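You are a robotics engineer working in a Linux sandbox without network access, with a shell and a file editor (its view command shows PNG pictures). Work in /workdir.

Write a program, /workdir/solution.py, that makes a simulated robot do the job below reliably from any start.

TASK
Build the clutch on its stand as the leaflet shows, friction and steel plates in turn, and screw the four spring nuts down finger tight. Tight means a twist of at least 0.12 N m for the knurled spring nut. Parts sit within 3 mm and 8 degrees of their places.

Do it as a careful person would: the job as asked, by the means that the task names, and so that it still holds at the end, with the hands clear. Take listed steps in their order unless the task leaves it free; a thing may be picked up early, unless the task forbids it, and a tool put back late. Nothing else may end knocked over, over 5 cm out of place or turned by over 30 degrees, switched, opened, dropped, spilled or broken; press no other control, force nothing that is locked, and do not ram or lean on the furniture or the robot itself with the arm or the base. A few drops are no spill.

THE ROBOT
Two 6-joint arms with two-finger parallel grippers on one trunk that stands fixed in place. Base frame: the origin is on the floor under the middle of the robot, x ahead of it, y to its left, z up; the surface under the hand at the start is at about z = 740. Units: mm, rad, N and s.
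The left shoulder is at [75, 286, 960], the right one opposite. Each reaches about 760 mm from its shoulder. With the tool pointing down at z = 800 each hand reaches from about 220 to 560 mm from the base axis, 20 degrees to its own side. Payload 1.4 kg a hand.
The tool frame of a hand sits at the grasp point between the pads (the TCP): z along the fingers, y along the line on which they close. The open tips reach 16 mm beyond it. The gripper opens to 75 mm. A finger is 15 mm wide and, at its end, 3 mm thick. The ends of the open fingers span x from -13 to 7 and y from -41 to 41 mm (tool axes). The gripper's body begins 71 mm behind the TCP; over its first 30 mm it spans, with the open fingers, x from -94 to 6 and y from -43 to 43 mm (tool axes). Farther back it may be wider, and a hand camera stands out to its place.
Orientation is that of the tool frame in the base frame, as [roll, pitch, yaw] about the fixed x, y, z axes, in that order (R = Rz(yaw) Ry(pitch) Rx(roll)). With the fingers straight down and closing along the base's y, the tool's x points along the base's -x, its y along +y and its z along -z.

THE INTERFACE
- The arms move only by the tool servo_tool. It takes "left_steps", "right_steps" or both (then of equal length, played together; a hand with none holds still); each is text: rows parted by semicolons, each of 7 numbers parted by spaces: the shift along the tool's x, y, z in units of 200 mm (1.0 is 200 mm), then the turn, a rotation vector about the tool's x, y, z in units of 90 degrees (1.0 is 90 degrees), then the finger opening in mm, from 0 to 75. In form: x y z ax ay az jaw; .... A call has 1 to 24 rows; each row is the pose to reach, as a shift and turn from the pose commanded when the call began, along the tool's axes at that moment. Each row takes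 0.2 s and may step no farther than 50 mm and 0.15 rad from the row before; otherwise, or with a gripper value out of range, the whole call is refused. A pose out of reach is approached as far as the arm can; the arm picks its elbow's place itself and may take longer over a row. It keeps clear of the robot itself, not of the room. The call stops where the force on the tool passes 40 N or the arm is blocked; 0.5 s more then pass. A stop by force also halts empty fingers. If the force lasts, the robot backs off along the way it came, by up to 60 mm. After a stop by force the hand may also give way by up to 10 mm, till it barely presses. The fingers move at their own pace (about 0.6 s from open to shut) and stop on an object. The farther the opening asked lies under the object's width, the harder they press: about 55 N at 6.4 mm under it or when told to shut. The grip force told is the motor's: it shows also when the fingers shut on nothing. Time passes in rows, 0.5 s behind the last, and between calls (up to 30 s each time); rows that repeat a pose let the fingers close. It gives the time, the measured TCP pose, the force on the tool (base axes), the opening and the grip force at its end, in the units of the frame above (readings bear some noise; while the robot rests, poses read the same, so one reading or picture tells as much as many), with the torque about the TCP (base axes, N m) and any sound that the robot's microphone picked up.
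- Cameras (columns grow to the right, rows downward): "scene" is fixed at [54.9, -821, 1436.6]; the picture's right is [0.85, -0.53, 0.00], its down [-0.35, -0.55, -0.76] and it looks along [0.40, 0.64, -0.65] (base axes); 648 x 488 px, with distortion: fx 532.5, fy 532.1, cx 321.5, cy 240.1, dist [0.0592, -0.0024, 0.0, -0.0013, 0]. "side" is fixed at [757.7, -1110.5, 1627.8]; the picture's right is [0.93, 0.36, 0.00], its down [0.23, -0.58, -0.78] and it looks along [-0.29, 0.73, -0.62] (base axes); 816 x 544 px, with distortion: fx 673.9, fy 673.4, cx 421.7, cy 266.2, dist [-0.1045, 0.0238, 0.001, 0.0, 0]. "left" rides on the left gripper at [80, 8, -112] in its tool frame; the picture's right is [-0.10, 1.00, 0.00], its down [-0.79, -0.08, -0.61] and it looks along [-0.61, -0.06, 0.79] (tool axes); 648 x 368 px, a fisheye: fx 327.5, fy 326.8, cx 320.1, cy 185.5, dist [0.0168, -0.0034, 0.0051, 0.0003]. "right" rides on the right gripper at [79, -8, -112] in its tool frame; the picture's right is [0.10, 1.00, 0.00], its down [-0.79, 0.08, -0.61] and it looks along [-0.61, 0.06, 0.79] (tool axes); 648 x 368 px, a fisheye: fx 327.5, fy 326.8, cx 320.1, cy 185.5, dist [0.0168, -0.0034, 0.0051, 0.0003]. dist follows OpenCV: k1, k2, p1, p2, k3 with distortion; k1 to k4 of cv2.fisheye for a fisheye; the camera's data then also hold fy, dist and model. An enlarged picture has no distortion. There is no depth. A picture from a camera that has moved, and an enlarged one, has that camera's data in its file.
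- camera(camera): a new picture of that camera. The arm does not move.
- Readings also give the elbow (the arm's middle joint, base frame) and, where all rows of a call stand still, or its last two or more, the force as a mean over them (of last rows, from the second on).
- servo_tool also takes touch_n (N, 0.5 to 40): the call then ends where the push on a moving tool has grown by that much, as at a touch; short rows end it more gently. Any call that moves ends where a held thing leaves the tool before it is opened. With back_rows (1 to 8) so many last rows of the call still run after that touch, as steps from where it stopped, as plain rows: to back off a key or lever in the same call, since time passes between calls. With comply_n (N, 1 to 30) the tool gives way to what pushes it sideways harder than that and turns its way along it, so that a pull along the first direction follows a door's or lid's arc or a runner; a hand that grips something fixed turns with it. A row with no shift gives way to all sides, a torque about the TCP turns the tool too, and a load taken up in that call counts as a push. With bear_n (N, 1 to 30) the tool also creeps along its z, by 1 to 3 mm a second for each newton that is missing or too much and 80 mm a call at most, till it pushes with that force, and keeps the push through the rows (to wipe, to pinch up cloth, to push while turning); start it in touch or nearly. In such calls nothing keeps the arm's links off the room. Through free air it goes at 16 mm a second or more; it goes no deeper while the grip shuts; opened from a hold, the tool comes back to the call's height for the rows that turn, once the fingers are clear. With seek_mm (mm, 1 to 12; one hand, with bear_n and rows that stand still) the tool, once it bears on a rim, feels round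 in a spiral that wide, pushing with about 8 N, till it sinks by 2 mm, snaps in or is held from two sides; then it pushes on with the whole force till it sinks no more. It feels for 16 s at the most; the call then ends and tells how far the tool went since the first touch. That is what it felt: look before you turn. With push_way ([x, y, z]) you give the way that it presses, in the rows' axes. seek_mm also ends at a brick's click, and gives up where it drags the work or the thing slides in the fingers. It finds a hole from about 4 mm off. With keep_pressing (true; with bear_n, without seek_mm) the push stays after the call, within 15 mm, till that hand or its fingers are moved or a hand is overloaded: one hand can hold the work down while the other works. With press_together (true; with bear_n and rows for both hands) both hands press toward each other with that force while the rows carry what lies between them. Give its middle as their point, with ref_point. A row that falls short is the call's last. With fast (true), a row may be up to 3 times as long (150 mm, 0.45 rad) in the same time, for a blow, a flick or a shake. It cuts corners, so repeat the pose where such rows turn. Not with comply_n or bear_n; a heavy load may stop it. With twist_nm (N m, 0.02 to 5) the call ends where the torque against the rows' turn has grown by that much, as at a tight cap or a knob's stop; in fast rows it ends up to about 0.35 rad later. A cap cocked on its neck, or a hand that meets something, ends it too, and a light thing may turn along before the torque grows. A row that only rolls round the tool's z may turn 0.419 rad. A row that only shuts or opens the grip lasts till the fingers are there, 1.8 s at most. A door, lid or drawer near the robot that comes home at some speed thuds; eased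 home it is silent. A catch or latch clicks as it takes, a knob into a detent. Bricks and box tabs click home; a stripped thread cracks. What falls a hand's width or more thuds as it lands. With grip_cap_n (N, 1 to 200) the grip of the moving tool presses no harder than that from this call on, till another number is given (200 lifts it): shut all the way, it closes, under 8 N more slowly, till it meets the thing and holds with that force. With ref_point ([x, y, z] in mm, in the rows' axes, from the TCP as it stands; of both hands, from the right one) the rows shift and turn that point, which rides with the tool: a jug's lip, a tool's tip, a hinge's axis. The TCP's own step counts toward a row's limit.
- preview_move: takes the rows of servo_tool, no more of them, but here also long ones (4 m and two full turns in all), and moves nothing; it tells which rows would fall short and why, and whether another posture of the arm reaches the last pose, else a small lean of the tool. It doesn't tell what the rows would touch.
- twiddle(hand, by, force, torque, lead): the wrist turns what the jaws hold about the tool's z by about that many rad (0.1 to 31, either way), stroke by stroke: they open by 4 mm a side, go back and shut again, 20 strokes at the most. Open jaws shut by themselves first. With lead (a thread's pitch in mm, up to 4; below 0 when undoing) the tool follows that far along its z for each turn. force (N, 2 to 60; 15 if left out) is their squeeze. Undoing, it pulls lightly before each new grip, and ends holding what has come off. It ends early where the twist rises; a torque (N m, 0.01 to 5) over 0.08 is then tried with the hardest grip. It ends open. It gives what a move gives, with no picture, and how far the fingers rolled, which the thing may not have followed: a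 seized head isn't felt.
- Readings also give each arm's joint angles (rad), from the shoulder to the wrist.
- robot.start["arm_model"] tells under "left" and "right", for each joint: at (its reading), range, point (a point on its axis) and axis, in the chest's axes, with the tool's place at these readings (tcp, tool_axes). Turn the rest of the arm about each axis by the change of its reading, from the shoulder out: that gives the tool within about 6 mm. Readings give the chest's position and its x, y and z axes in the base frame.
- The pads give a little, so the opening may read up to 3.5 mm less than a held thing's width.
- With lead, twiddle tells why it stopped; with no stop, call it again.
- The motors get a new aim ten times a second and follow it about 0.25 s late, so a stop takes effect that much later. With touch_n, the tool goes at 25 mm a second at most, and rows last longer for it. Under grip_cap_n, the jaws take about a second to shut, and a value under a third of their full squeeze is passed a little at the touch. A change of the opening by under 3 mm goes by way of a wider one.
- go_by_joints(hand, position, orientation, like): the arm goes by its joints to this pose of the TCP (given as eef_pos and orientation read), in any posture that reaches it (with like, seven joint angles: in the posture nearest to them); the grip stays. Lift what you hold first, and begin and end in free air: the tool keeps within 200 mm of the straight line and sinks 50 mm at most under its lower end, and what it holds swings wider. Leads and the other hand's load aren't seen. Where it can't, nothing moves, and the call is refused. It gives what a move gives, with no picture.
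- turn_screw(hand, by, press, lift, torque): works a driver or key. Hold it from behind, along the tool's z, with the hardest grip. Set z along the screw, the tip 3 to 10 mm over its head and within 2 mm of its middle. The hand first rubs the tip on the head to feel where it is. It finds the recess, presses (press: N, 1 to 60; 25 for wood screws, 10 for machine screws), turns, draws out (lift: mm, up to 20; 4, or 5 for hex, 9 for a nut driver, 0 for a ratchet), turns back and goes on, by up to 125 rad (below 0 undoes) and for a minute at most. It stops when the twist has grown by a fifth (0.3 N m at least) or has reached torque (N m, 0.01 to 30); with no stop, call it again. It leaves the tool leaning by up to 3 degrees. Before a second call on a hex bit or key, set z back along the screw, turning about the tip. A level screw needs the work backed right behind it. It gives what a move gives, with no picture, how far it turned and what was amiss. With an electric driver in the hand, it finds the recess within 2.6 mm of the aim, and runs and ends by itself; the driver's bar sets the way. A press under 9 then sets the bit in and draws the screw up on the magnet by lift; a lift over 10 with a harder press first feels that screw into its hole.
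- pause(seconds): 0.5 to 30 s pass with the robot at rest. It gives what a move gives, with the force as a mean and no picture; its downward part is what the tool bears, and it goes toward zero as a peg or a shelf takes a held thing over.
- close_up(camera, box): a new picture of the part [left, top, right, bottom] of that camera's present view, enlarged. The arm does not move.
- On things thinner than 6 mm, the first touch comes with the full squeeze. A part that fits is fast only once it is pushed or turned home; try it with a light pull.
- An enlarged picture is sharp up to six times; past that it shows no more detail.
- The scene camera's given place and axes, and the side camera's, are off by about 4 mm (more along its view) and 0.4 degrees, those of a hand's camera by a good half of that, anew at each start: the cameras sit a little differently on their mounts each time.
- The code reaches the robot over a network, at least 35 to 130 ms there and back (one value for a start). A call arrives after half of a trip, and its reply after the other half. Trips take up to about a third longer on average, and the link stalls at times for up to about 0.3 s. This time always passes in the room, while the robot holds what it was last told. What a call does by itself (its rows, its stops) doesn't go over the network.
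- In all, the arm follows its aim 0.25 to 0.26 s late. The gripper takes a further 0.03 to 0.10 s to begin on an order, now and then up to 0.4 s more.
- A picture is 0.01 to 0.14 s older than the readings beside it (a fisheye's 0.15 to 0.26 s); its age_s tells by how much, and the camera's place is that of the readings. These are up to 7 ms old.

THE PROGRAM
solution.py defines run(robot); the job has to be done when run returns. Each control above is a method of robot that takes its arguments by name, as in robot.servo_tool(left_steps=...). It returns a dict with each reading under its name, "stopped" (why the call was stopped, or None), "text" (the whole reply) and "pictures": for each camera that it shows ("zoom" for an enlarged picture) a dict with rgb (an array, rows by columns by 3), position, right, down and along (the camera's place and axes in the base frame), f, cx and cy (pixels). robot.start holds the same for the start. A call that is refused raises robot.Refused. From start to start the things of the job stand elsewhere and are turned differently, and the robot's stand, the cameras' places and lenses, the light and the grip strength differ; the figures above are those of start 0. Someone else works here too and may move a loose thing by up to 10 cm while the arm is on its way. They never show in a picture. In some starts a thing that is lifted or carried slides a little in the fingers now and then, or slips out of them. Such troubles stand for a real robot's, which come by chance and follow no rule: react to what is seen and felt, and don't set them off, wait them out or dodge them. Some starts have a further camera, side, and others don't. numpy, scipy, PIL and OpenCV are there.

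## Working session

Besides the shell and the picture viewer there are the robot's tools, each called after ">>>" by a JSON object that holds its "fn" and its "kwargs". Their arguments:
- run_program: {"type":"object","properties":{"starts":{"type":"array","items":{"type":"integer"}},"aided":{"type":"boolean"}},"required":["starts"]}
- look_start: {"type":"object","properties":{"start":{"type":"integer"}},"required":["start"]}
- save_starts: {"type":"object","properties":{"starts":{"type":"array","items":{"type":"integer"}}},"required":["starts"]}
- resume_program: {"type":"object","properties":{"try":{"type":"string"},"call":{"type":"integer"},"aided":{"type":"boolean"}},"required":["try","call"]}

Start 0 reads:
t: 0.0
left_eef_pos: [264.1, 65.2, 971.4]
left_orientation: [-3.131, -0.002, 3.14]
left_ft_force: [0.3, -0.1, -0.6]
left_ft_torque: [0.0, -0.03, -0.03]
left_opening: 75.0
left_gripper_force: 0.0
left_joint angles: [0.754, 0.262, 0.0, 1.564, 1.311, 1.562, 0.752]
left_elbow: [123.8, 239.8, 1217.7]
right_eef_pos: [290.2, -165.0, 1022.5]
right_orientation: [3.134, 0.004, -3.14]
right_ft_force: [0.2, -0.1, 0.6]
right_ft_torque: [-0.01, -0.03, -0.03]
right_opening: 74.8
right_gripper_force: 0.1
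right_joint angles: [0.454, 0.134, 0.0, 1.513, 1.489, 1.566, 0.454]
right_elbow: [109.7, -272.5, 1222.9]
chest position: [-0.0, 0.2, 960.1]
chest axes: [[1.0, 0.0004, 0.0], [-0.0004, 1.0, 0.0], [0.0, 0.0, 1.0]]
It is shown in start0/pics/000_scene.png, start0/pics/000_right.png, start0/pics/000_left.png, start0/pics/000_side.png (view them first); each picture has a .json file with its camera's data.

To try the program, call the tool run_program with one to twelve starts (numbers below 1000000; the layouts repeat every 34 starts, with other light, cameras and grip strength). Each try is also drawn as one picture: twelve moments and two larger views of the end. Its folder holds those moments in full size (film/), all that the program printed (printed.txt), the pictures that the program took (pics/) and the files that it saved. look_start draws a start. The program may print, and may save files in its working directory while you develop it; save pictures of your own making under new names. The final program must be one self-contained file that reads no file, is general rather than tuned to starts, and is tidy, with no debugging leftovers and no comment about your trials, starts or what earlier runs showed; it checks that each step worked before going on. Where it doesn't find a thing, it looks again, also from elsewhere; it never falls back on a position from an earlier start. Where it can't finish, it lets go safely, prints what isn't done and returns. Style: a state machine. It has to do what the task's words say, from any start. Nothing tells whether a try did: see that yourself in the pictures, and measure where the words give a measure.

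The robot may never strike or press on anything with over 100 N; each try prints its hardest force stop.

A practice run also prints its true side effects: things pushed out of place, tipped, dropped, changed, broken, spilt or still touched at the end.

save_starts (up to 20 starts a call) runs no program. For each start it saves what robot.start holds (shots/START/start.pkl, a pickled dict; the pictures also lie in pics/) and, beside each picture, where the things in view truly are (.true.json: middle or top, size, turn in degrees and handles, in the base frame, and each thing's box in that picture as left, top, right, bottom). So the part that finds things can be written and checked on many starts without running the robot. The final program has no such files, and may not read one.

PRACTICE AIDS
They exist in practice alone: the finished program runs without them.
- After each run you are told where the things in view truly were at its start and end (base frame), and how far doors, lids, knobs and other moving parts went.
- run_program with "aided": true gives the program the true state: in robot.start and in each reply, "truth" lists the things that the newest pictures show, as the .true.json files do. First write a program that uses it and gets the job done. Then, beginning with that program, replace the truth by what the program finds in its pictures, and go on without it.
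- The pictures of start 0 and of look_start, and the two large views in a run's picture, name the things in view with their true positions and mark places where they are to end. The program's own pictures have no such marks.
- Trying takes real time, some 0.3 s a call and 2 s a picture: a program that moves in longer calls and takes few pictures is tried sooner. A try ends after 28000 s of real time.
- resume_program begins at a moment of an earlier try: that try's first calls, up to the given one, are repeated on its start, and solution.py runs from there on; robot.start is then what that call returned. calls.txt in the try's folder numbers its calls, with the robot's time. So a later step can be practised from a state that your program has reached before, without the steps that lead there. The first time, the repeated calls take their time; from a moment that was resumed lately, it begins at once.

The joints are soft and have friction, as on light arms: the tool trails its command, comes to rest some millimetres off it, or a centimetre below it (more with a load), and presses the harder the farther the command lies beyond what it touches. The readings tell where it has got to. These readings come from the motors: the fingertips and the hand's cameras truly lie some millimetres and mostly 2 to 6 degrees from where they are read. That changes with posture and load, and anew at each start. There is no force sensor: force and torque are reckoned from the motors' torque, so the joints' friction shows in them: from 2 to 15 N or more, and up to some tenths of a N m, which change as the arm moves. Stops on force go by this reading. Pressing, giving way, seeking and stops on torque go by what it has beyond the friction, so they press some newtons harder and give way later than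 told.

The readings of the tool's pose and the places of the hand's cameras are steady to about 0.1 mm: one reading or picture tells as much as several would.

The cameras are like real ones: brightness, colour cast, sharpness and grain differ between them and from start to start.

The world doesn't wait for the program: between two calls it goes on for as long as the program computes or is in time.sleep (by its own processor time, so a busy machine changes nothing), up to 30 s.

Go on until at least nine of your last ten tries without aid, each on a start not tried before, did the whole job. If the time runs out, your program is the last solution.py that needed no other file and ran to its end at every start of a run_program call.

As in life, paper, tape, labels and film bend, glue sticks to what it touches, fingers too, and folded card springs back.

```bash
cd /workdir; ls -laR . | head -50; nproc; free -g; python3 -c "import cv2, scipy, numpy; print(cv2.__version__, scipy.__version__, numpy.__version__)"; python3 --version
```

```text
.:
total 16
drwxr-xr-x  4 agent agent 4096 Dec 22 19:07 .
drwxr-xr-x 22 root  root  4096 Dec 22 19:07 ..
drwxr-xr-x  2 agent agent 4096 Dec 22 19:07 pics
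drwxr-xr-x  3 agent agent 4096 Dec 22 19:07 start0

./pics:
total 8
drwxr-xr-x 2 agent agent 4096 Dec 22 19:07 .
drwxr-xr-x 4 agent agent 4096 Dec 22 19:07 ..

./start0:
total 12
drwxr-xr-x 3 agent agent 4096 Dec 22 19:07 .
drwxr-xr-x 4 agent agent 4096 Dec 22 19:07 ..
drwxr-xr-x 2 agent agent 4096 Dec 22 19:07 pics

./start0/pics:
total 1652
drwxr-xr-x 2 agent agent   4096 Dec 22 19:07 .
drwxr-xr-x 3 agent agent   4096 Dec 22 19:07 ..
-rw-r--r-- 1 agent agent    271 Jan  1  1970 000_left.json
-rw-r--r-- 1 agent agent 316727 Jan  1  1970 000_left.png
-rw-r--r-- 1 agent agent    273 Jan  1  1970 000_right.json
-rw-r--r-- 1 agent agent 332902 Jan  1  1970 000_right.png
-rw-r--r-- 1 agent agent    272 Jan  1  1970 000_scene.json
-rw-r--r-- 1 agent agent 437401 Jan  1  1970 000_scene.png
-rw-r--r-- 1 agent agent    269 Jan  1  1970 000_side.json
-rw-r--r-- 1 agent agent 570645 Jan  1  1970 000_side.png
2
               total        used        free      shared  buff/cache   available
Mem:               3           0           3           0           0           3
Swap:              0           0           0
4.12.0 1.16.1 2.3.5
Python 3.13.15
```

View /workdir/start0/pics/000_scene.png

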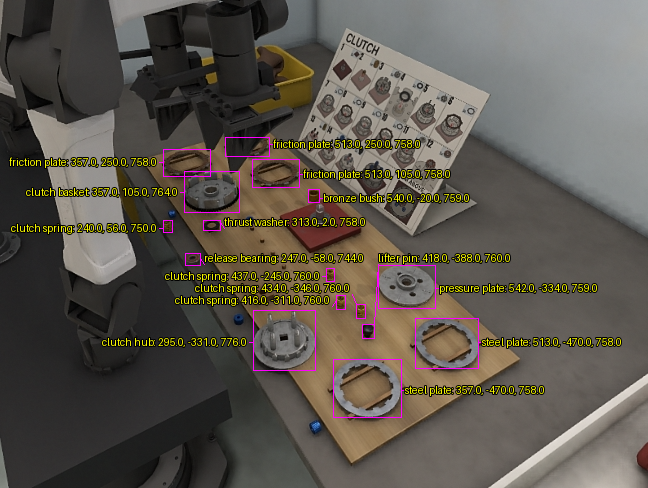

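View /workdir/start0/pics/000_right.png

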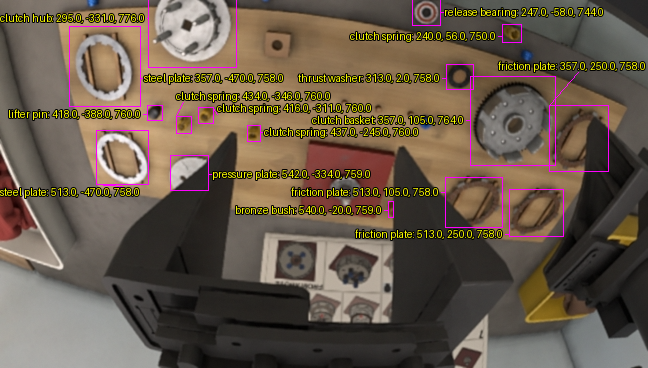

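View /workdir/start0/pics/000_left.png

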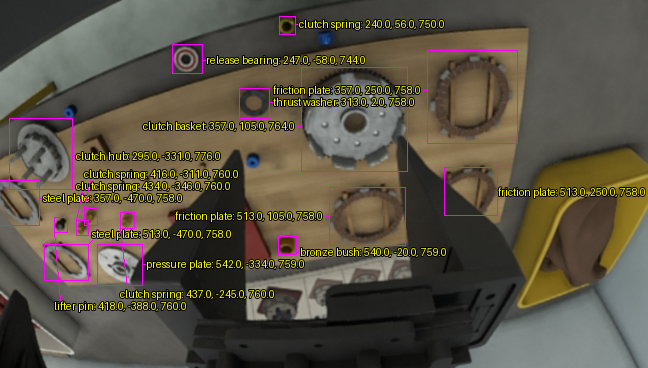

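View /workdir/start0/pics/000_side.png

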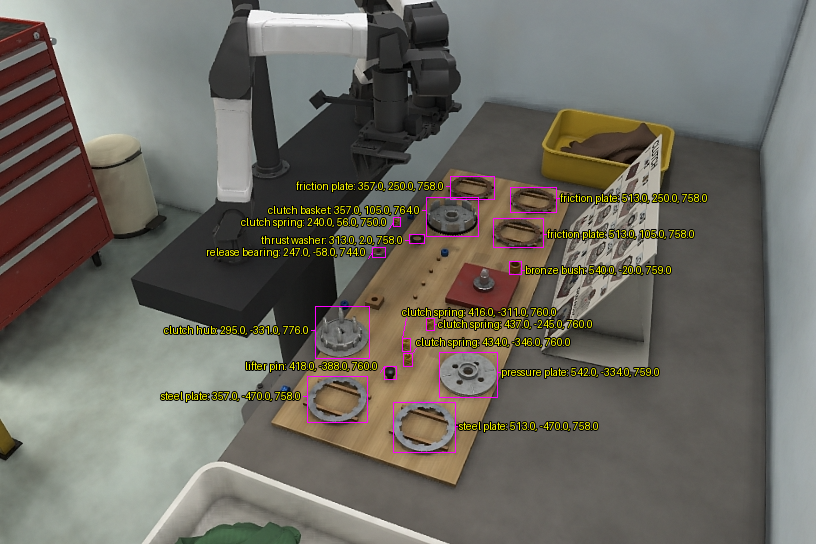

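>>> {"fn": "save_starts", "kwargs": {"starts": [0,1,2,3,4,5,6,7,8,9,10,11,12,13,14,15,16,17,18,19]}}

```text
shots/0: start.pkl, pics/000_scene.true.json, pics/000_right.true.json, pics/000_left.true.json, pics/000_side.true.json
shots/1: start.pkl, pics/000_scene.true.json, pics/000_right.true.json, pics/000_left.true.json, pics/000_side.true.json
shots/2: start.pkl, pics/000_scene.true.json, pics/000_right.true.json, pics/000_left.true.json, pics/000_side.true.json
shots/3: start.pkl, pics/000_scene.true.json, pics/000_right.true.json, pics/000_left.true.json, pics/000_side.true.json
shots/4: start.pkl, pics/000_scene.true.json, pics/000_right.true.json, pics/000_left.true.json, pics/000_side.true.json
shots/5: start.pkl, pics/000_scene.true.json, pics/000_right.true.json, pics/000_left.true.json, pics/000_side.true.json
shots/6: start.pkl, pics/000_scene.true.json, pics/000_right.true.json, pics/000_left.true.json, pics/000_side.true.json
shots/7: start.pkl, pics/000_scene.true.json, pics/000_right.true.json, pics/000_left.true.json, pics/000_side.true.json
shots/8: start.pkl, pics/000_scene.true.json, pics/000_right.true.json, pics/000_left.true.json, pics/000_side.true.json
shots/9: start.pkl, pics/000_scene.true.json, pics/000_right.true.json, pics/000_left.true.json, pics/000_side.true.json
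shots/10: start.pkl, pics/000_scene.true.json, pics/000_right.true.json, pics/000_left.true.json, pics/000_side.true.json
shots/11: start.pkl, pics/000_scene.true.json, pics/000_right.true.json, pics/000_left.true.json, pics/000_side.true.json
shots/12: start.pkl, pics/000_scene.true.json, pics/000_right.true.json, pics/000_left.true.json, pics/000_side.true.json
shots/13: start.pkl, pics/000_scene.true.json, pics/000_right.true.json, pics/000_left.true.json, pics/000_side.true.json
shots/14: start.pkl, pics/000_scene.true.json, pics/000_right.true.json, pics/000_left.true.json, pics/000_side.true.json
shots/15: start.pkl, pics/000_scene.true.json, pics/000_right.true.json, pics/000_left.true.json, pics/000_side.true.json
shots/16: start.pkl, pics/000_scene.true.json, pics/000_right.true.json, pics/000_left.true.json, pics/000_side.true.json
shots/17: start.pkl, pics/000_scene.true.json, pics/000_right.true.json, pics/000_left.true.json, pics/000_side.true.json
shots/18: start.pkl, pics/000_scene.true.json, pics/000_right.true.json, pics/000_left.true.json, pics/000_side.true.json
shots/19: start.pkl, pics/000_scene.true.json, pics/000_right.true.json, pics/000_left.true.json, pics/000_side.true.json
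```

```bash
cd /workdir; cat start0/pics/*.json; ls -R shots | head -40
```

```text
{"position": [184.9, 73.5, 1082.9], "right": [0.0995, 0.9949, -0.011], "down": [0.7881, -0.072, 0.6113], "along": [0.6074, -0.0695, -0.7914], "f": 327.5, "cx": 320.1, "cy": 185.5, "fy": 326.8, "dist": [0.0168, -0.0034, 0.0051, 0.0003], "model": "fisheye", "age_s": 0.165}{"position": [210.2, -172.8, 1133.9], "right": [-0.0981, 0.9951, 0.0074], "down": [0.7854, 0.0728, 0.6147], "along": [0.6112, 0.0661, -0.7887], "f": 327.5, "cx": 320.1, "cy": 185.5, "fy": 326.8, "dist": [0.0168, -0.0034, 0.0051, 0.0003], "model": "fisheye", "age_s": 0.196}{"position": [54.9, -821.0, 1436.6], "right": [0.8462, -0.5328, 0.0], "down": [-0.3476, -0.5521, -0.7578], "along": [0.4038, 0.6413, -0.6524], "f": 532.5, "cx": 321.5, "cy": 240.1, "fy": 532.1, "dist": [0.0592, -0.0024, 0.0, -0.0013, 0], "model": "radial", "age_s": 0.115}{"position": [757.7, -1110.5, 1627.8], "right": [0.9311, 0.3648, 0.0], "down": [0.2271, -0.5797, -0.7825], "along": [-0.2854, 0.7286, -0.6226], "f": 673.9, "cx": 421.7, "cy": 266.2, "fy": 673.4, "dist": [-0.1045, 0.0238, 0.001, 0.0, 0], "model": "radial", "age_s": 0.1}shots:
0
1
10
11
12
13
14
15
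16
17
18
19
2
3
4
5
6
7
8
9

shots/0:
pics
start.pkl

shots/0/pics:
000_left.json
000_left.png
000_left.true.json
000_right.json
000_right.png
000_right.true.json
000_scene.json
000_scene.png
000_scene.true.json
000_side.json
000_side.png
000_side.true.json
```

```bash
cd /workdir; cat shots/0/pics/000_scene.true.json; echo; python3 -c "
import pickle
s=pickle.load(open('shots/0/start.pkl','rb'))
for k,v in s.items():
    if k=='pictures':
        for c,p in v.items(): print(c,{a:(b.shape if hasattr(b,'shape') else b) for a,b in p.items()})
    else: print(k,':',v)
"
```

```text
{"time_s": 0.0, "things": [{"name": "bronze bush", "centre": [540.0, -20.0, 759.0], "size": [24.0, 24.0, 18.0], "yaw": -179.0, "tilt": 0, "foot_top_z": [750.0, 768.0], "box": [308, 189, 319, 202]}, {"name": "clutch basket", "centre": [357.0, 105.0, 764.0], "size": [117.0, 117.0, 29.0], "yaw": -90.0, "tilt": 0, "foot_top_z": [750.0, 779.0], "box": [184, 171, 239, 212]}, {"name": "thrust washer", "centre": [313.0, 2.0, 758.0], "size": [32.0, 32.0, 2.0], "yaw": -90.0, "tilt": 0, "foot_top_z": [757.0, 759.0], "box": [203, 220, 220, 230]}, {"name": "clutch hub", "centre": [295.0, -331.0, 776.0], "size": [100.0, 100.0, 53.0], "yaw": 158.0, "tilt": 0, "foot_top_z": [750.0, 803.0], "box": [253, 310, 315, 370]}, {"name": "friction plate", "centre": [513.0, 105.0, 758.0], "size": [110.0, 110.0, 3.0], "yaw": -90.0, "tilt": 0, "foot_top_z": [757.0, 760.0], "box": [252, 159, 299, 187]}, {"name": "steel plate", "centre": [513.0, -470.0, 758.0], "size": [99.0, 99.0, 2.0], "yaw": -90.0, "tilt": 0, "foot_top_z": [757.0, 759.0], "box": [415, 318, 478, 368]}, {"name": "friction plate", "centre": [513.0, 250.0, 758.0], "size": [110.0, 110.0, 3.0], "yaw": -90.0, "tilt": 0, "foot_top_z": [757.0, 760.0], "box": [225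, 137, 269, 156]}, {"name": "steel plate", "centre": [357.0, -470.0, 758.0], "size": [99.0, 99.0, 2.0], "yaw": -90.0, "tilt": 0, "foot_top_z": [757.0, 759.0], "box": [333, 359, 401, 417]}, {"name": "friction plate", "centre": [357.0, 250.0, 758.0], "size": [110.0, 110.0, 3.0], "yaw": -90.0, "tilt": 0, "foot_top_z": [757.0, 760.0], "box": [163, 149, 210, 176]}, {"name": "pressure plate", "centre": [542.0, -334.0, 759.0], "size": [99.0, 99.0, 17.0], "yaw": 31.0, "tilt": 0, "foot_top_z": [750.0, 767.0], "box": [378, 265, 435, 308]}, {"name": "release bearing", "centre": [247.0, -58.0, 744.0], "size": [28.0, 28.0, 8.0], "yaw": 67.0, "tilt": 0, "foot_top_z": [740.0, 748.0], "box": [185, 253, 200, 265]}, {"name": "clutch spring", "centre": [240.0, 56.0, 750.0], "size": [15.0, 15.0, 20.0], "yaw": -15.0, "tilt": 0, "foot_top_z": [740.0, 760.0], "box": [163, 220, 172, 232]}, {"name": "clutch spring", "centre": [434.0, -346.0, 760.0], "size": [15.0, 15.0, 20.0], "yaw": -107.0, "tilt": 0, "foot_top_z": [750.0, 770.0], "box": [356, 304, 365, 318]}, {"name": "clutch spring", "centre": [416.0, -311.0, 760.0], "size": [15.0, 15.0, 20.0], "yaw": -122.0, "tilt": 0, "foot_top_z": [750.0, 770.0], "box": [336, 295, 345, 309]}, {"name": "clutch spring", "centre": [437.0, -245.0, 760.0], "size": [15.0, 15.0, 20.0], "yaw": 157.0, "tilt": 0, "foot_top_z": [750.0, 770.0], "box": [326, 268, 334, 281]}, {"name": "lifter pin", "centre": [418.0, -388.0, 760.0], "size": [18.0, 18.0, 20.0], "yaw": 16.0, "tilt": 0, "foot_top_z": [750.0, 770.0], "box": [362, 324, 374, 338]}]}
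stopped : None
text : t: 0.0
left_eef_pos: [264.1, 65.2, 971.4]
left_orientation: [-3.131, -0.002, 3.14]
left_ft_force: [0.3, -0.1, -0.6]
left_ft_torque: [0.0, -0.03, -0.03]
left_opening: 75.0
left_gripper_force: 0.0
left_joint angles: [0.754, 0.262, 0.0, 1.564, 1.311, 1.562, 0.752]
left_elbow: [123.8, 239.8, 1217.7]
right_eef_pos: [290.2, -165.0, 1022.5]
right_orientation: [3.134, 0.004, -3.14]
right_ft_force: [0.2, -0.1, 0.6]
right_ft_torque: [-0.01, -0.03, -0.03]
right_opening: 74.8
right_gripper_force: 0.1
right_joint angles: [0.454, 0.134, 0.0, 1.513, 1.489, 1.566, 0.454]
right_elbow: [109.7, -272.5, 1222.9]
chest position: [-0.0, 0.2, 960.1]
chest axes: [[1.0, 0.0004, 0.0], [-0.0004, 1.0, 0.0], [0.0, 0.0, 1.0]]
t : 0.0
left_eef_pos : [264.1, 65.2, 971.4]
left_orientation : [-3.131, -0.002, 3.14]
left_ft_force : [0.3, -0.1, -0.6]
left_ft_torque : [0.0, -0.03, -0.03]
left_opening : 75.0
left_gripper_force : 0.0
left_joint angles : [0.754, 0.262, 0.0, 1.564, 1.311, 1.562, 0.752]
left_elbow : [123.8, 239.8, 1217.7]
right_eef_pos : [290.2, -165.0, 1022.5]
right_orientation : [3.134, 0.004, -3.14]
right_ft_force : [0.2, -0.1, 0.6]
right_ft_torque : [-0.01, -0.03, -0.03]
right_opening : 74.8
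right_gripper_force : 0.1
right_joint angles : [0.454, 0.134, 0.0, 1.513, 1.489, 1.566, 0.454]
right_elbow : [109.7, -272.5, 1222.9]
chest position : [-0.0, 0.2, 960.1]
chest axes : [[1.0, 0.0004, 0.0], [-0.0004, 1.0, 0.0], [0.0, 0.0, 1.0]]
scene {'position': (3,), 'right': (3,), 'down': (3,), 'along': (3,), 'f': 532.5, 'cx': 321.5, 'cy': 240.1, 'fy': 532.1, 'dist': (5,), 'model': 'radial', 'age_s': 0.115, 'rgb': (488, 648, 3)}
right {'position': (3,), 'right': (3,), 'down': (3,), 'along': (3,), 'f': 327.5, 'cx': 320.1, 'cy': 185.5, 'fy': 326.8, 'dist': (4,), 'model': 'fisheye', 'age_s': 0.196, 'rgb': (368, 648, 3)}
left {'position': (3,), 'right': (3,), 'down': (3,), 'along': (3,), 'f': 327.5, 'cx': 320.1, 'cy': 185.5, 'fy': 326.8, 'dist': (4,), 'model': 'fisheye', 'age_s': 0.165, 'rgb': (368, 648, 3)}
side {'position': (3,), 'right': (3,), 'down': (3,), 'along': (3,), 'f': 673.9, 'cx': 421.7, 'cy': 266.2, 'fy': 673.4, 'dist': (5,), 'model': 'radial', 'age_s': 0.1, 'rgb': (544, 816, 3)}
arm_model : {'left': {'at': [0.75381, 0.26145, 0.0, 1.56312, 1.31092, 1.5619, 0.75206], 'range': [[-2.58309, 3.01942], [-1.53589, 2.05949], [0.0, 0.0], [0.03491, 3.05433], [-1.53589, 1.53589], [0.03491, 3.10669], [-2.05949, 2.05949]], 'point': [[60.0, 300.0, -40.9], [74.6, 286.3, 0.0], [74.6, 286.3, 0.0], [124.3, 239.6, 255.0], [308.2, 67.0, 251.6], [337.4, 39.6, 177.8], [308.5, 66.3, 142.3]], 'axis': [[0.0, 0.0, -1.0], [0.6844, 0.7291, 0.0], [0.0, 0.0, 0.0], [0.6844, 0.7291, 0.0], [0.6844, 0.7291, 0.0], [0.7291, -0.6844, 0.006], [0.0018, 0.0106, 0.9999]], 'slides': [False, False, False, False, False, False, False], 'tcp': [264.3, 65.0, 11.4], 'tool_axes': [[-1.0, 0.0018, 0.0018], [0.0018, 0.9999, -0.0106], [-0.0018, -0.0106, -0.9999]]}, 'right': {'at': [0.45431, 0.13369, 0.0, 1.5125, 1.48929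, 1.56504, 0.45361], 'range': [[-2.58309, 3.01942], [-1.53589, 2.05949], [0.0, 0.0], [0.03491, 3.05433], [-1.53589, 1.53589], [0.03491, 3.10669], [-2.05949, 2.05949]], 'point': [[60.0, -300.0, -40.9], [78.0, -291.2, 0.0], [78.0, -291.2, 0.0], [109.6, -275.8, 261.6], [333.2, -166.6, 303.0], [369.1, -149.1, 229.3], [333.7, -166.1, 193.7]], 'axis': [[0.0, 0.0, 1.0], [-0.4388, 0.8986, 0.0], [0.0, 0.0, 0.0], [-0.4388, 0.8986, 0.0], [-0.4388, 0.8986, 0.0], [-0.8986, -0.4388, -0.0061], [0.003, 0.0078, -1.0]], 'slides': [False, False, False, False, False, False, False], 'tcp': [290.1, -165.1, 62.6], 'tool_axes': [[-1.0, -0.0006, -0.003], [-0.0006, 1.0, 0.0078], [0.003, 0.0078, -1.0]]}}
```

>>> {"fn": "save_starts", "kwargs": {"starts": [20,21,22,23,24,25,26,27,28,29,30,31,32,33]}}

```text
shots/20: start.pkl, pics/000_scene.true.json, pics/000_right.true.json, pics/000_left.true.json, pics/000_side.true.json
shots/21: start.pkl, pics/000_scene.true.json, pics/000_right.true.json, pics/000_left.true.json, pics/000_side.true.json
shots/22: start.pkl, pics/000_scene.true.json, pics/000_right.true.json, pics/000_left.true.json, pics/000_side.true.json
shots/23: start.pkl, pics/000_scene.true.json, pics/000_right.true.json, pics/000_left.true.json, pics/000_side.true.json
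shots/24: start.pkl, pics/000_scene.true.json, pics/000_right.true.json, pics/000_left.true.json, pics/000_side.true.json
shots/25: start.pkl, pics/000_scene.true.json, pics/000_right.true.json, pics/000_left.true.json, pics/000_side.true.json
shots/26: start.pkl, pics/000_scene.true.json, pics/000_right.true.json, pics/000_left.true.json, pics/000_side.true.json
shots/27: start.pkl, pics/000_scene.true.json, pics/000_right.true.json, pics/000_left.true.json, pics/000_side.true.json
shots/28: start.pkl, pics/000_scene.true.json, pics/000_right.true.json, pics/000_left.true.json, pics/000_side.true.json
shots/29: start.pkl, pics/000_scene.true.json, pics/000_right.true.json, pics/000_left.true.json, pics/000_side.true.json
shots/30: start.pkl, pics/000_scene.true.json, pics/000_right.true.json, pics/000_left.true.json, pics/000_side.true.json
shots/31: start.pkl, pics/000_scene.true.json, pics/000_right.true.json, pics/000_left.true.json, pics/000_side.true.json
shots/32: start.pkl, pics/000_scene.true.json, pics/000_right.true.json, pics/000_left.true.json, pics/000_side.true.json
shots/33: start.pkl, pics/000_scene.true.json, pics/000_right.true.json, pics/000_left.true.json, pics/000_side.true.json
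```

```bash
cd /workdir; ls; cat > sheet.py <<'EOF'
import sys, numpy as np
from PIL import Image, ImageDraw
def sheet(files, out, cols=3, scale=1.0, labels=None):
    ims=[Image.open(f).convert('RGB') if isinstance(f,str) else Image.fromarray(f) for f in files]
    ims=[i.resize((int(i.width*scale),int(i.height*scale)),Image.LANCZOS) for i in ims]
    w=max(i.width for i in ims); h=max(i.height for i in ims)
    rows=(len(ims)+cols-1)//cols
    S=Image.new('RGB',(w*cols,h*rows))
    d=ImageDraw.Draw(S)
    for k,i in enumerate(ims):
        S.paste(i,((k%cols)*w,(k//cols)*h))
        l=labels[k] if labels else (files[k][-28:] if isinstance(files[k],str) else str(k))
        d.text(((k%cols)*w+3,(k//cols)*h+3),str(l),fill=(255,255,0))
    S.save(out)
if __name__=='__main__':
    sheet(sys.argv[4:],sys.argv[1],int(sys.argv[2]),float(sys.argv[3]))
EOF
mkdir -p v; python3 sheet.py v/a.png 3 1 shots/{0,1,2,3,4,5,6,7,8}/pics/000_scene.png
cat > solution.py <<'EOF'
def run(robot):
    robot.close_up(camera="scene", box=[295, 20, 495, 240])
    robot.close_up(camera="scene", box=[320, 25, 428, 106])
    robot.close_up(camera="scene", box=[385, 60, 493, 141])
    robot.close_up(camera="scene", box=[300, 85, 408, 166])
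    robot.close_up(camera="scene", box=[370, 120, 478, 201])
    robot.close_up(camera="scene", box=[295, 130, 403, 211])
    robot.close_up(camera="scene", box=[350, 160, 458, 241])
    robot.close_up(camera="scene", box=[270, 180, 378, 261])
    robot.close_up(camera="scene", box=[160, 150, 268, 231])
    robot.close_up(camera="scene", box=[230, 295, 338, 376])
    robot.close_up(camera="scene", box=[310, 260, 440, 350])
    robot.close_up(camera="scene", box=[310, 345, 418, 426])
EOF
```

```text
pics
shots
start0
```

View /workdir/v/a.png

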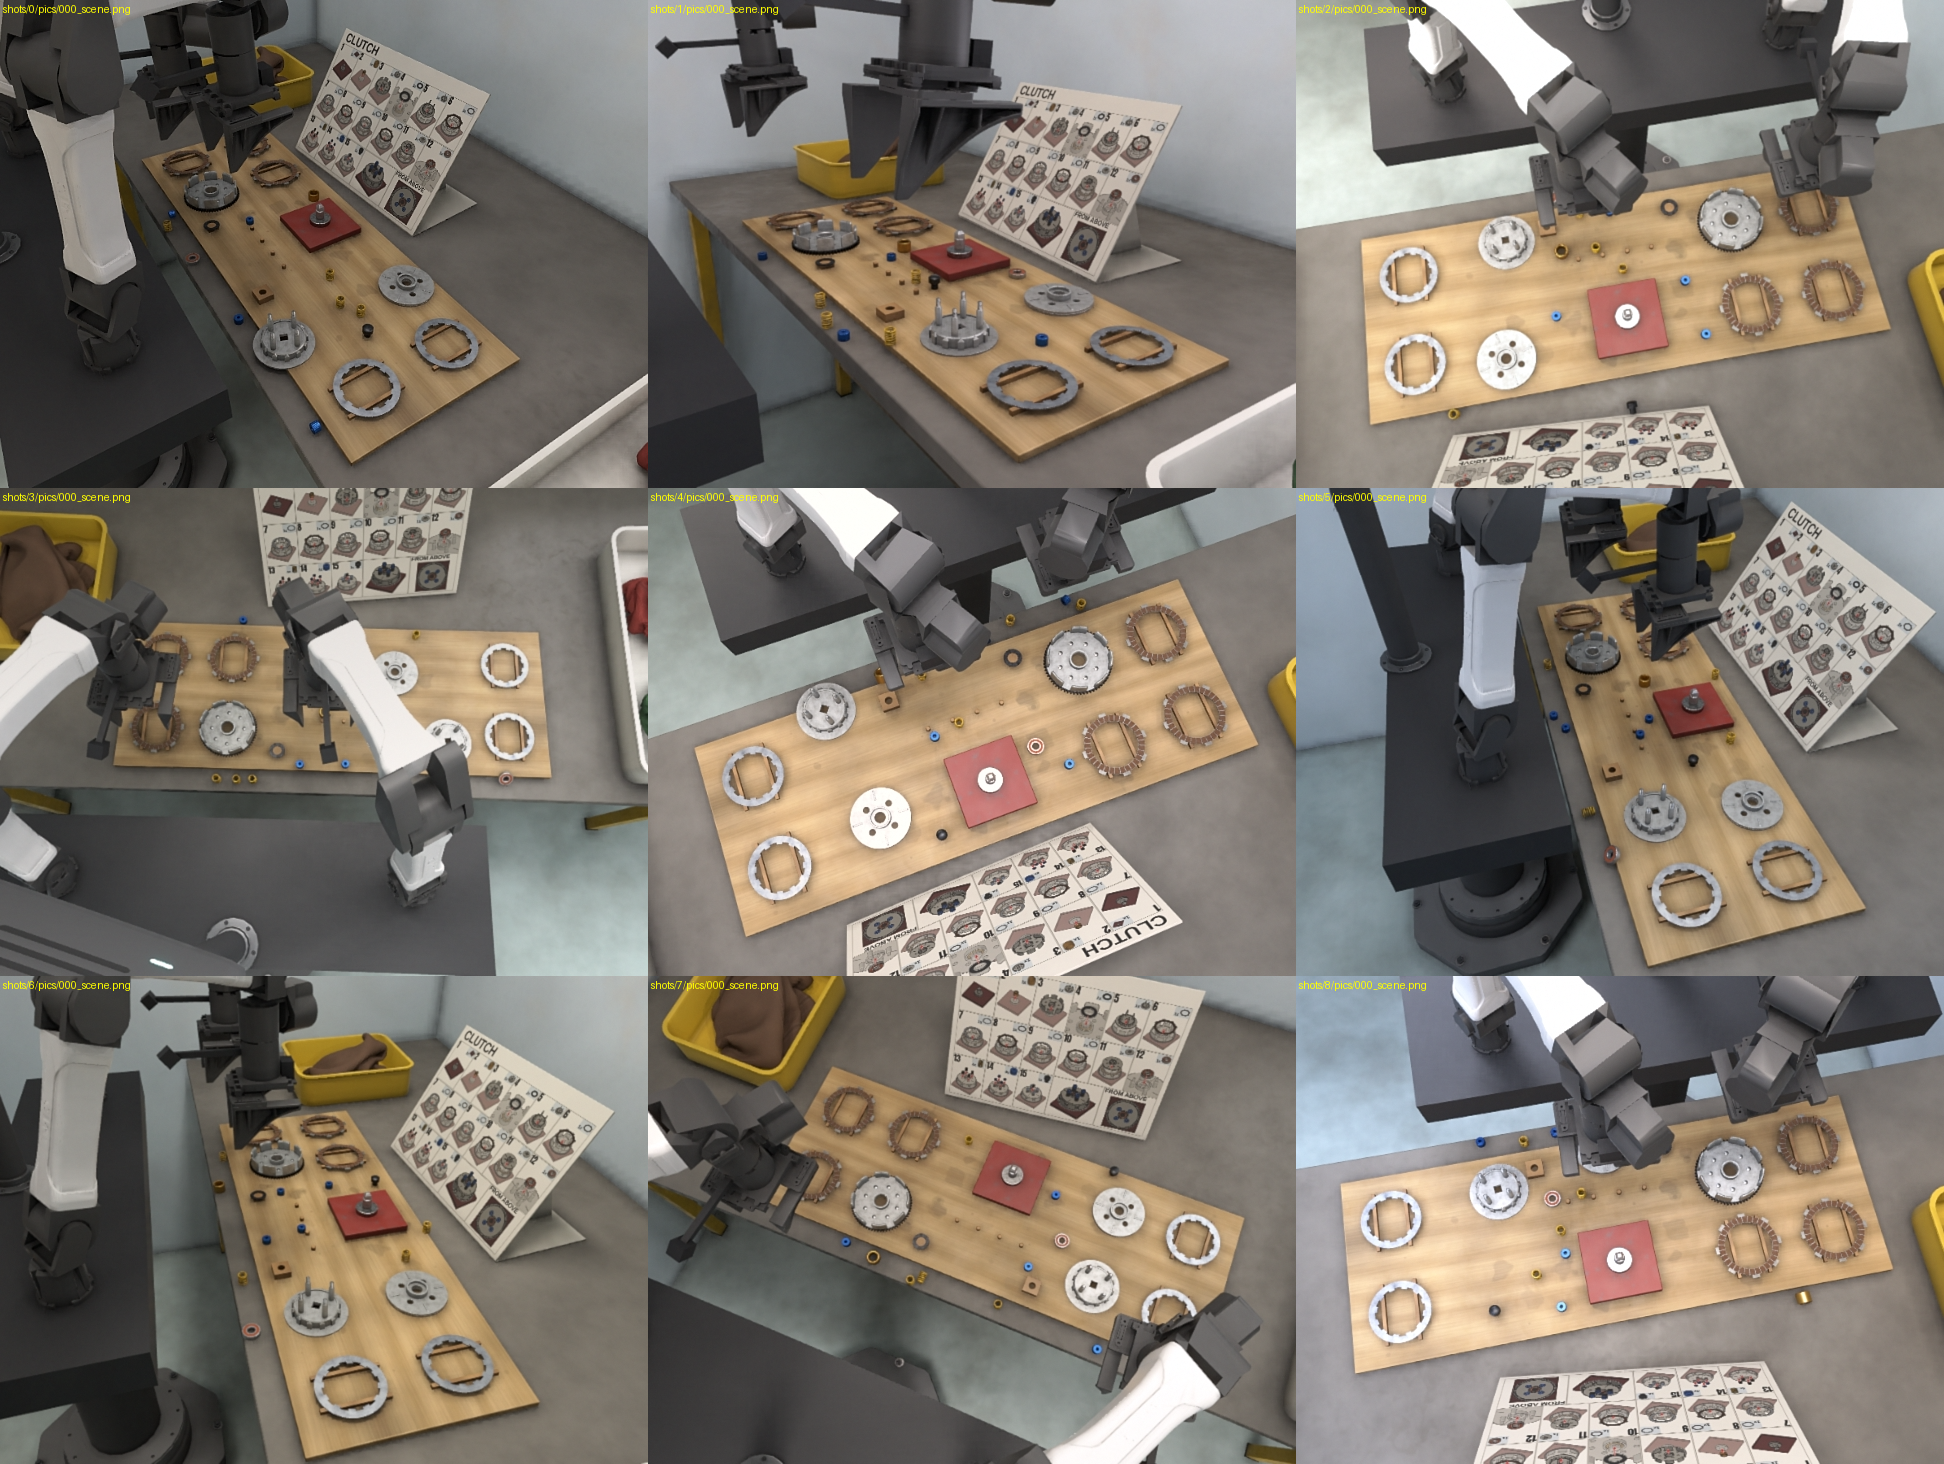

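>>> {"fn": "run_program", "kwargs": {"starts": [0], "aided": true}}

```text
start 0: the program ran to its end; ended at 1 s after 12 calls; force stops 0; side effects: none; picture: runs/003_start0/film.png
truly, at the start (base frame, mm): bronze bush middle [540.0, -20.0, 759.0], turned -179.0 degrees; clutch basket middle [357.0, 105.0, 764.0], turned -90.0 degrees; thrust washer middle [313.0, 2.0, 758.0], turned -90.0 degrees; clutch hub middle [295.0, -331.0, 776.0], turned 158.0 degrees; friction plate middle [513.0, 105.0, 758.0], turned -90.0 degrees; steel plate middle [513.0, -470.0, 758.0], turned -90.0 degrees; friction plate middle [513.0, 250.0, 758.0], turned -90.0 degrees; steel plate middle [357.0, -470.0, 758.0], turned -90.0 degrees; friction plate middle [357.0, 250.0, 758.0], turned -90.0 degrees; pressure plate middle [542.0, -334.0, 759.0], turned 31.0 degrees; release bearing middle [247.0, -58.0, 744.0], turned 67.0 degrees; clutch spring middle [240.0, 56.0, 750.0], turned -15.0 degrees; clutch spring middle [434.0, -346.0, 760.0], turned -107.0 degrees; clutch spring middle [416.0, -311.0, 760.0], turned -122.0 degrees; clutch spring middle [437.0, -245.0, 760.0], turned 157.0 degrees; lifter pin middle [418.0, -388.0, 760.0], turned 16.0 degrees
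truly, at the end (base frame, mm): bronze bush middle [540.0, -20.0, 759.0], turned -179.0 degrees; clutch basket middle [357.0, 105.0, 764.0], turned -90.0 degrees; thrust washer middle [313.0, 2.0, 758.0], turned -90.0 degrees; clutch hub middle [295.0, -331.0, 776.0], turned 158.0 degrees; friction plate middle [513.0, 105.0, 758.0], turned -90.0 degrees; steel plate middle [513.0, -470.0, 758.0], turned -90.0 degrees; friction plate middle [513.0, 250.0, 758.0], turned -90.0 degrees; steel plate middle [357.0, -470.0, 758.0], turned -90.0 degrees; friction plate middle [357.0, 250.0, 758.0], turned -90.0 degrees; pressure plate middle [542.0, -334.0, 759.0], turned 31.0 degrees; release bearing middle [247.0, -58.0, 744.0], turned 67.0 degrees; clutch spring middle [240.0, 56.0, 750.0], turned -15.0 degrees; clutch spring middle [434.0, -346.0, 760.0], turned -107.0 degrees; clutch spring middle [416.0, -311.0, 760.0], turned -122.0 degrees; clutch spring middle [437.0, -245.0, 760.0], turned 157.0 degrees; lifter pin middle [418.0, -388.0, 760.0], turned 16.0 degrees
```

```bash
cd /workdir; ls runs/003_start0 runs/003_start0/pics runs; cat runs/003_start0/calls.txt; python3 sheet.py v/a.png 2 1 runs/003_start0/pics/00{2,3,4,5,6,7}_zoom.png
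```

```text
runs:
003_start0

runs/003_start0:
calls.txt
film
film.png
pics
printed.txt
solution.py

runs/003_start0/pics:
000_left.json
000_left.png
000_right.json
000_right.png
000_scene.json
000_scene.png
000_side.json
000_side.png
001_zoom.json
001_zoom.png
002_zoom.json
002_zoom.png
003_zoom.json
003_zoom.png
004_zoom.json
004_zoom.png
005_zoom.json
005_zoom.png
006_zoom.json
006_zoom.png
007_zoom.json
007_zoom.png
008_zoom.json
008_zoom.png
009_zoom.json
009_zoom.png
010_zoom.json
010_zoom.png
011_zoom.json
011_zoom.png
012_zoom.json
012_zoom.png
1 0.1 s close_up
2 0.2 s close_up
3 0.2 s close_up
4 0.3 s close_up
5 0.4 s close_up
6 0.5 s close_up
7 0.6 s close_up
8 0.7 s close_up
9 0.8 s close_up
10 0.9 s close_up
11 1.0 s close_up
12 1.1 s close_up
```

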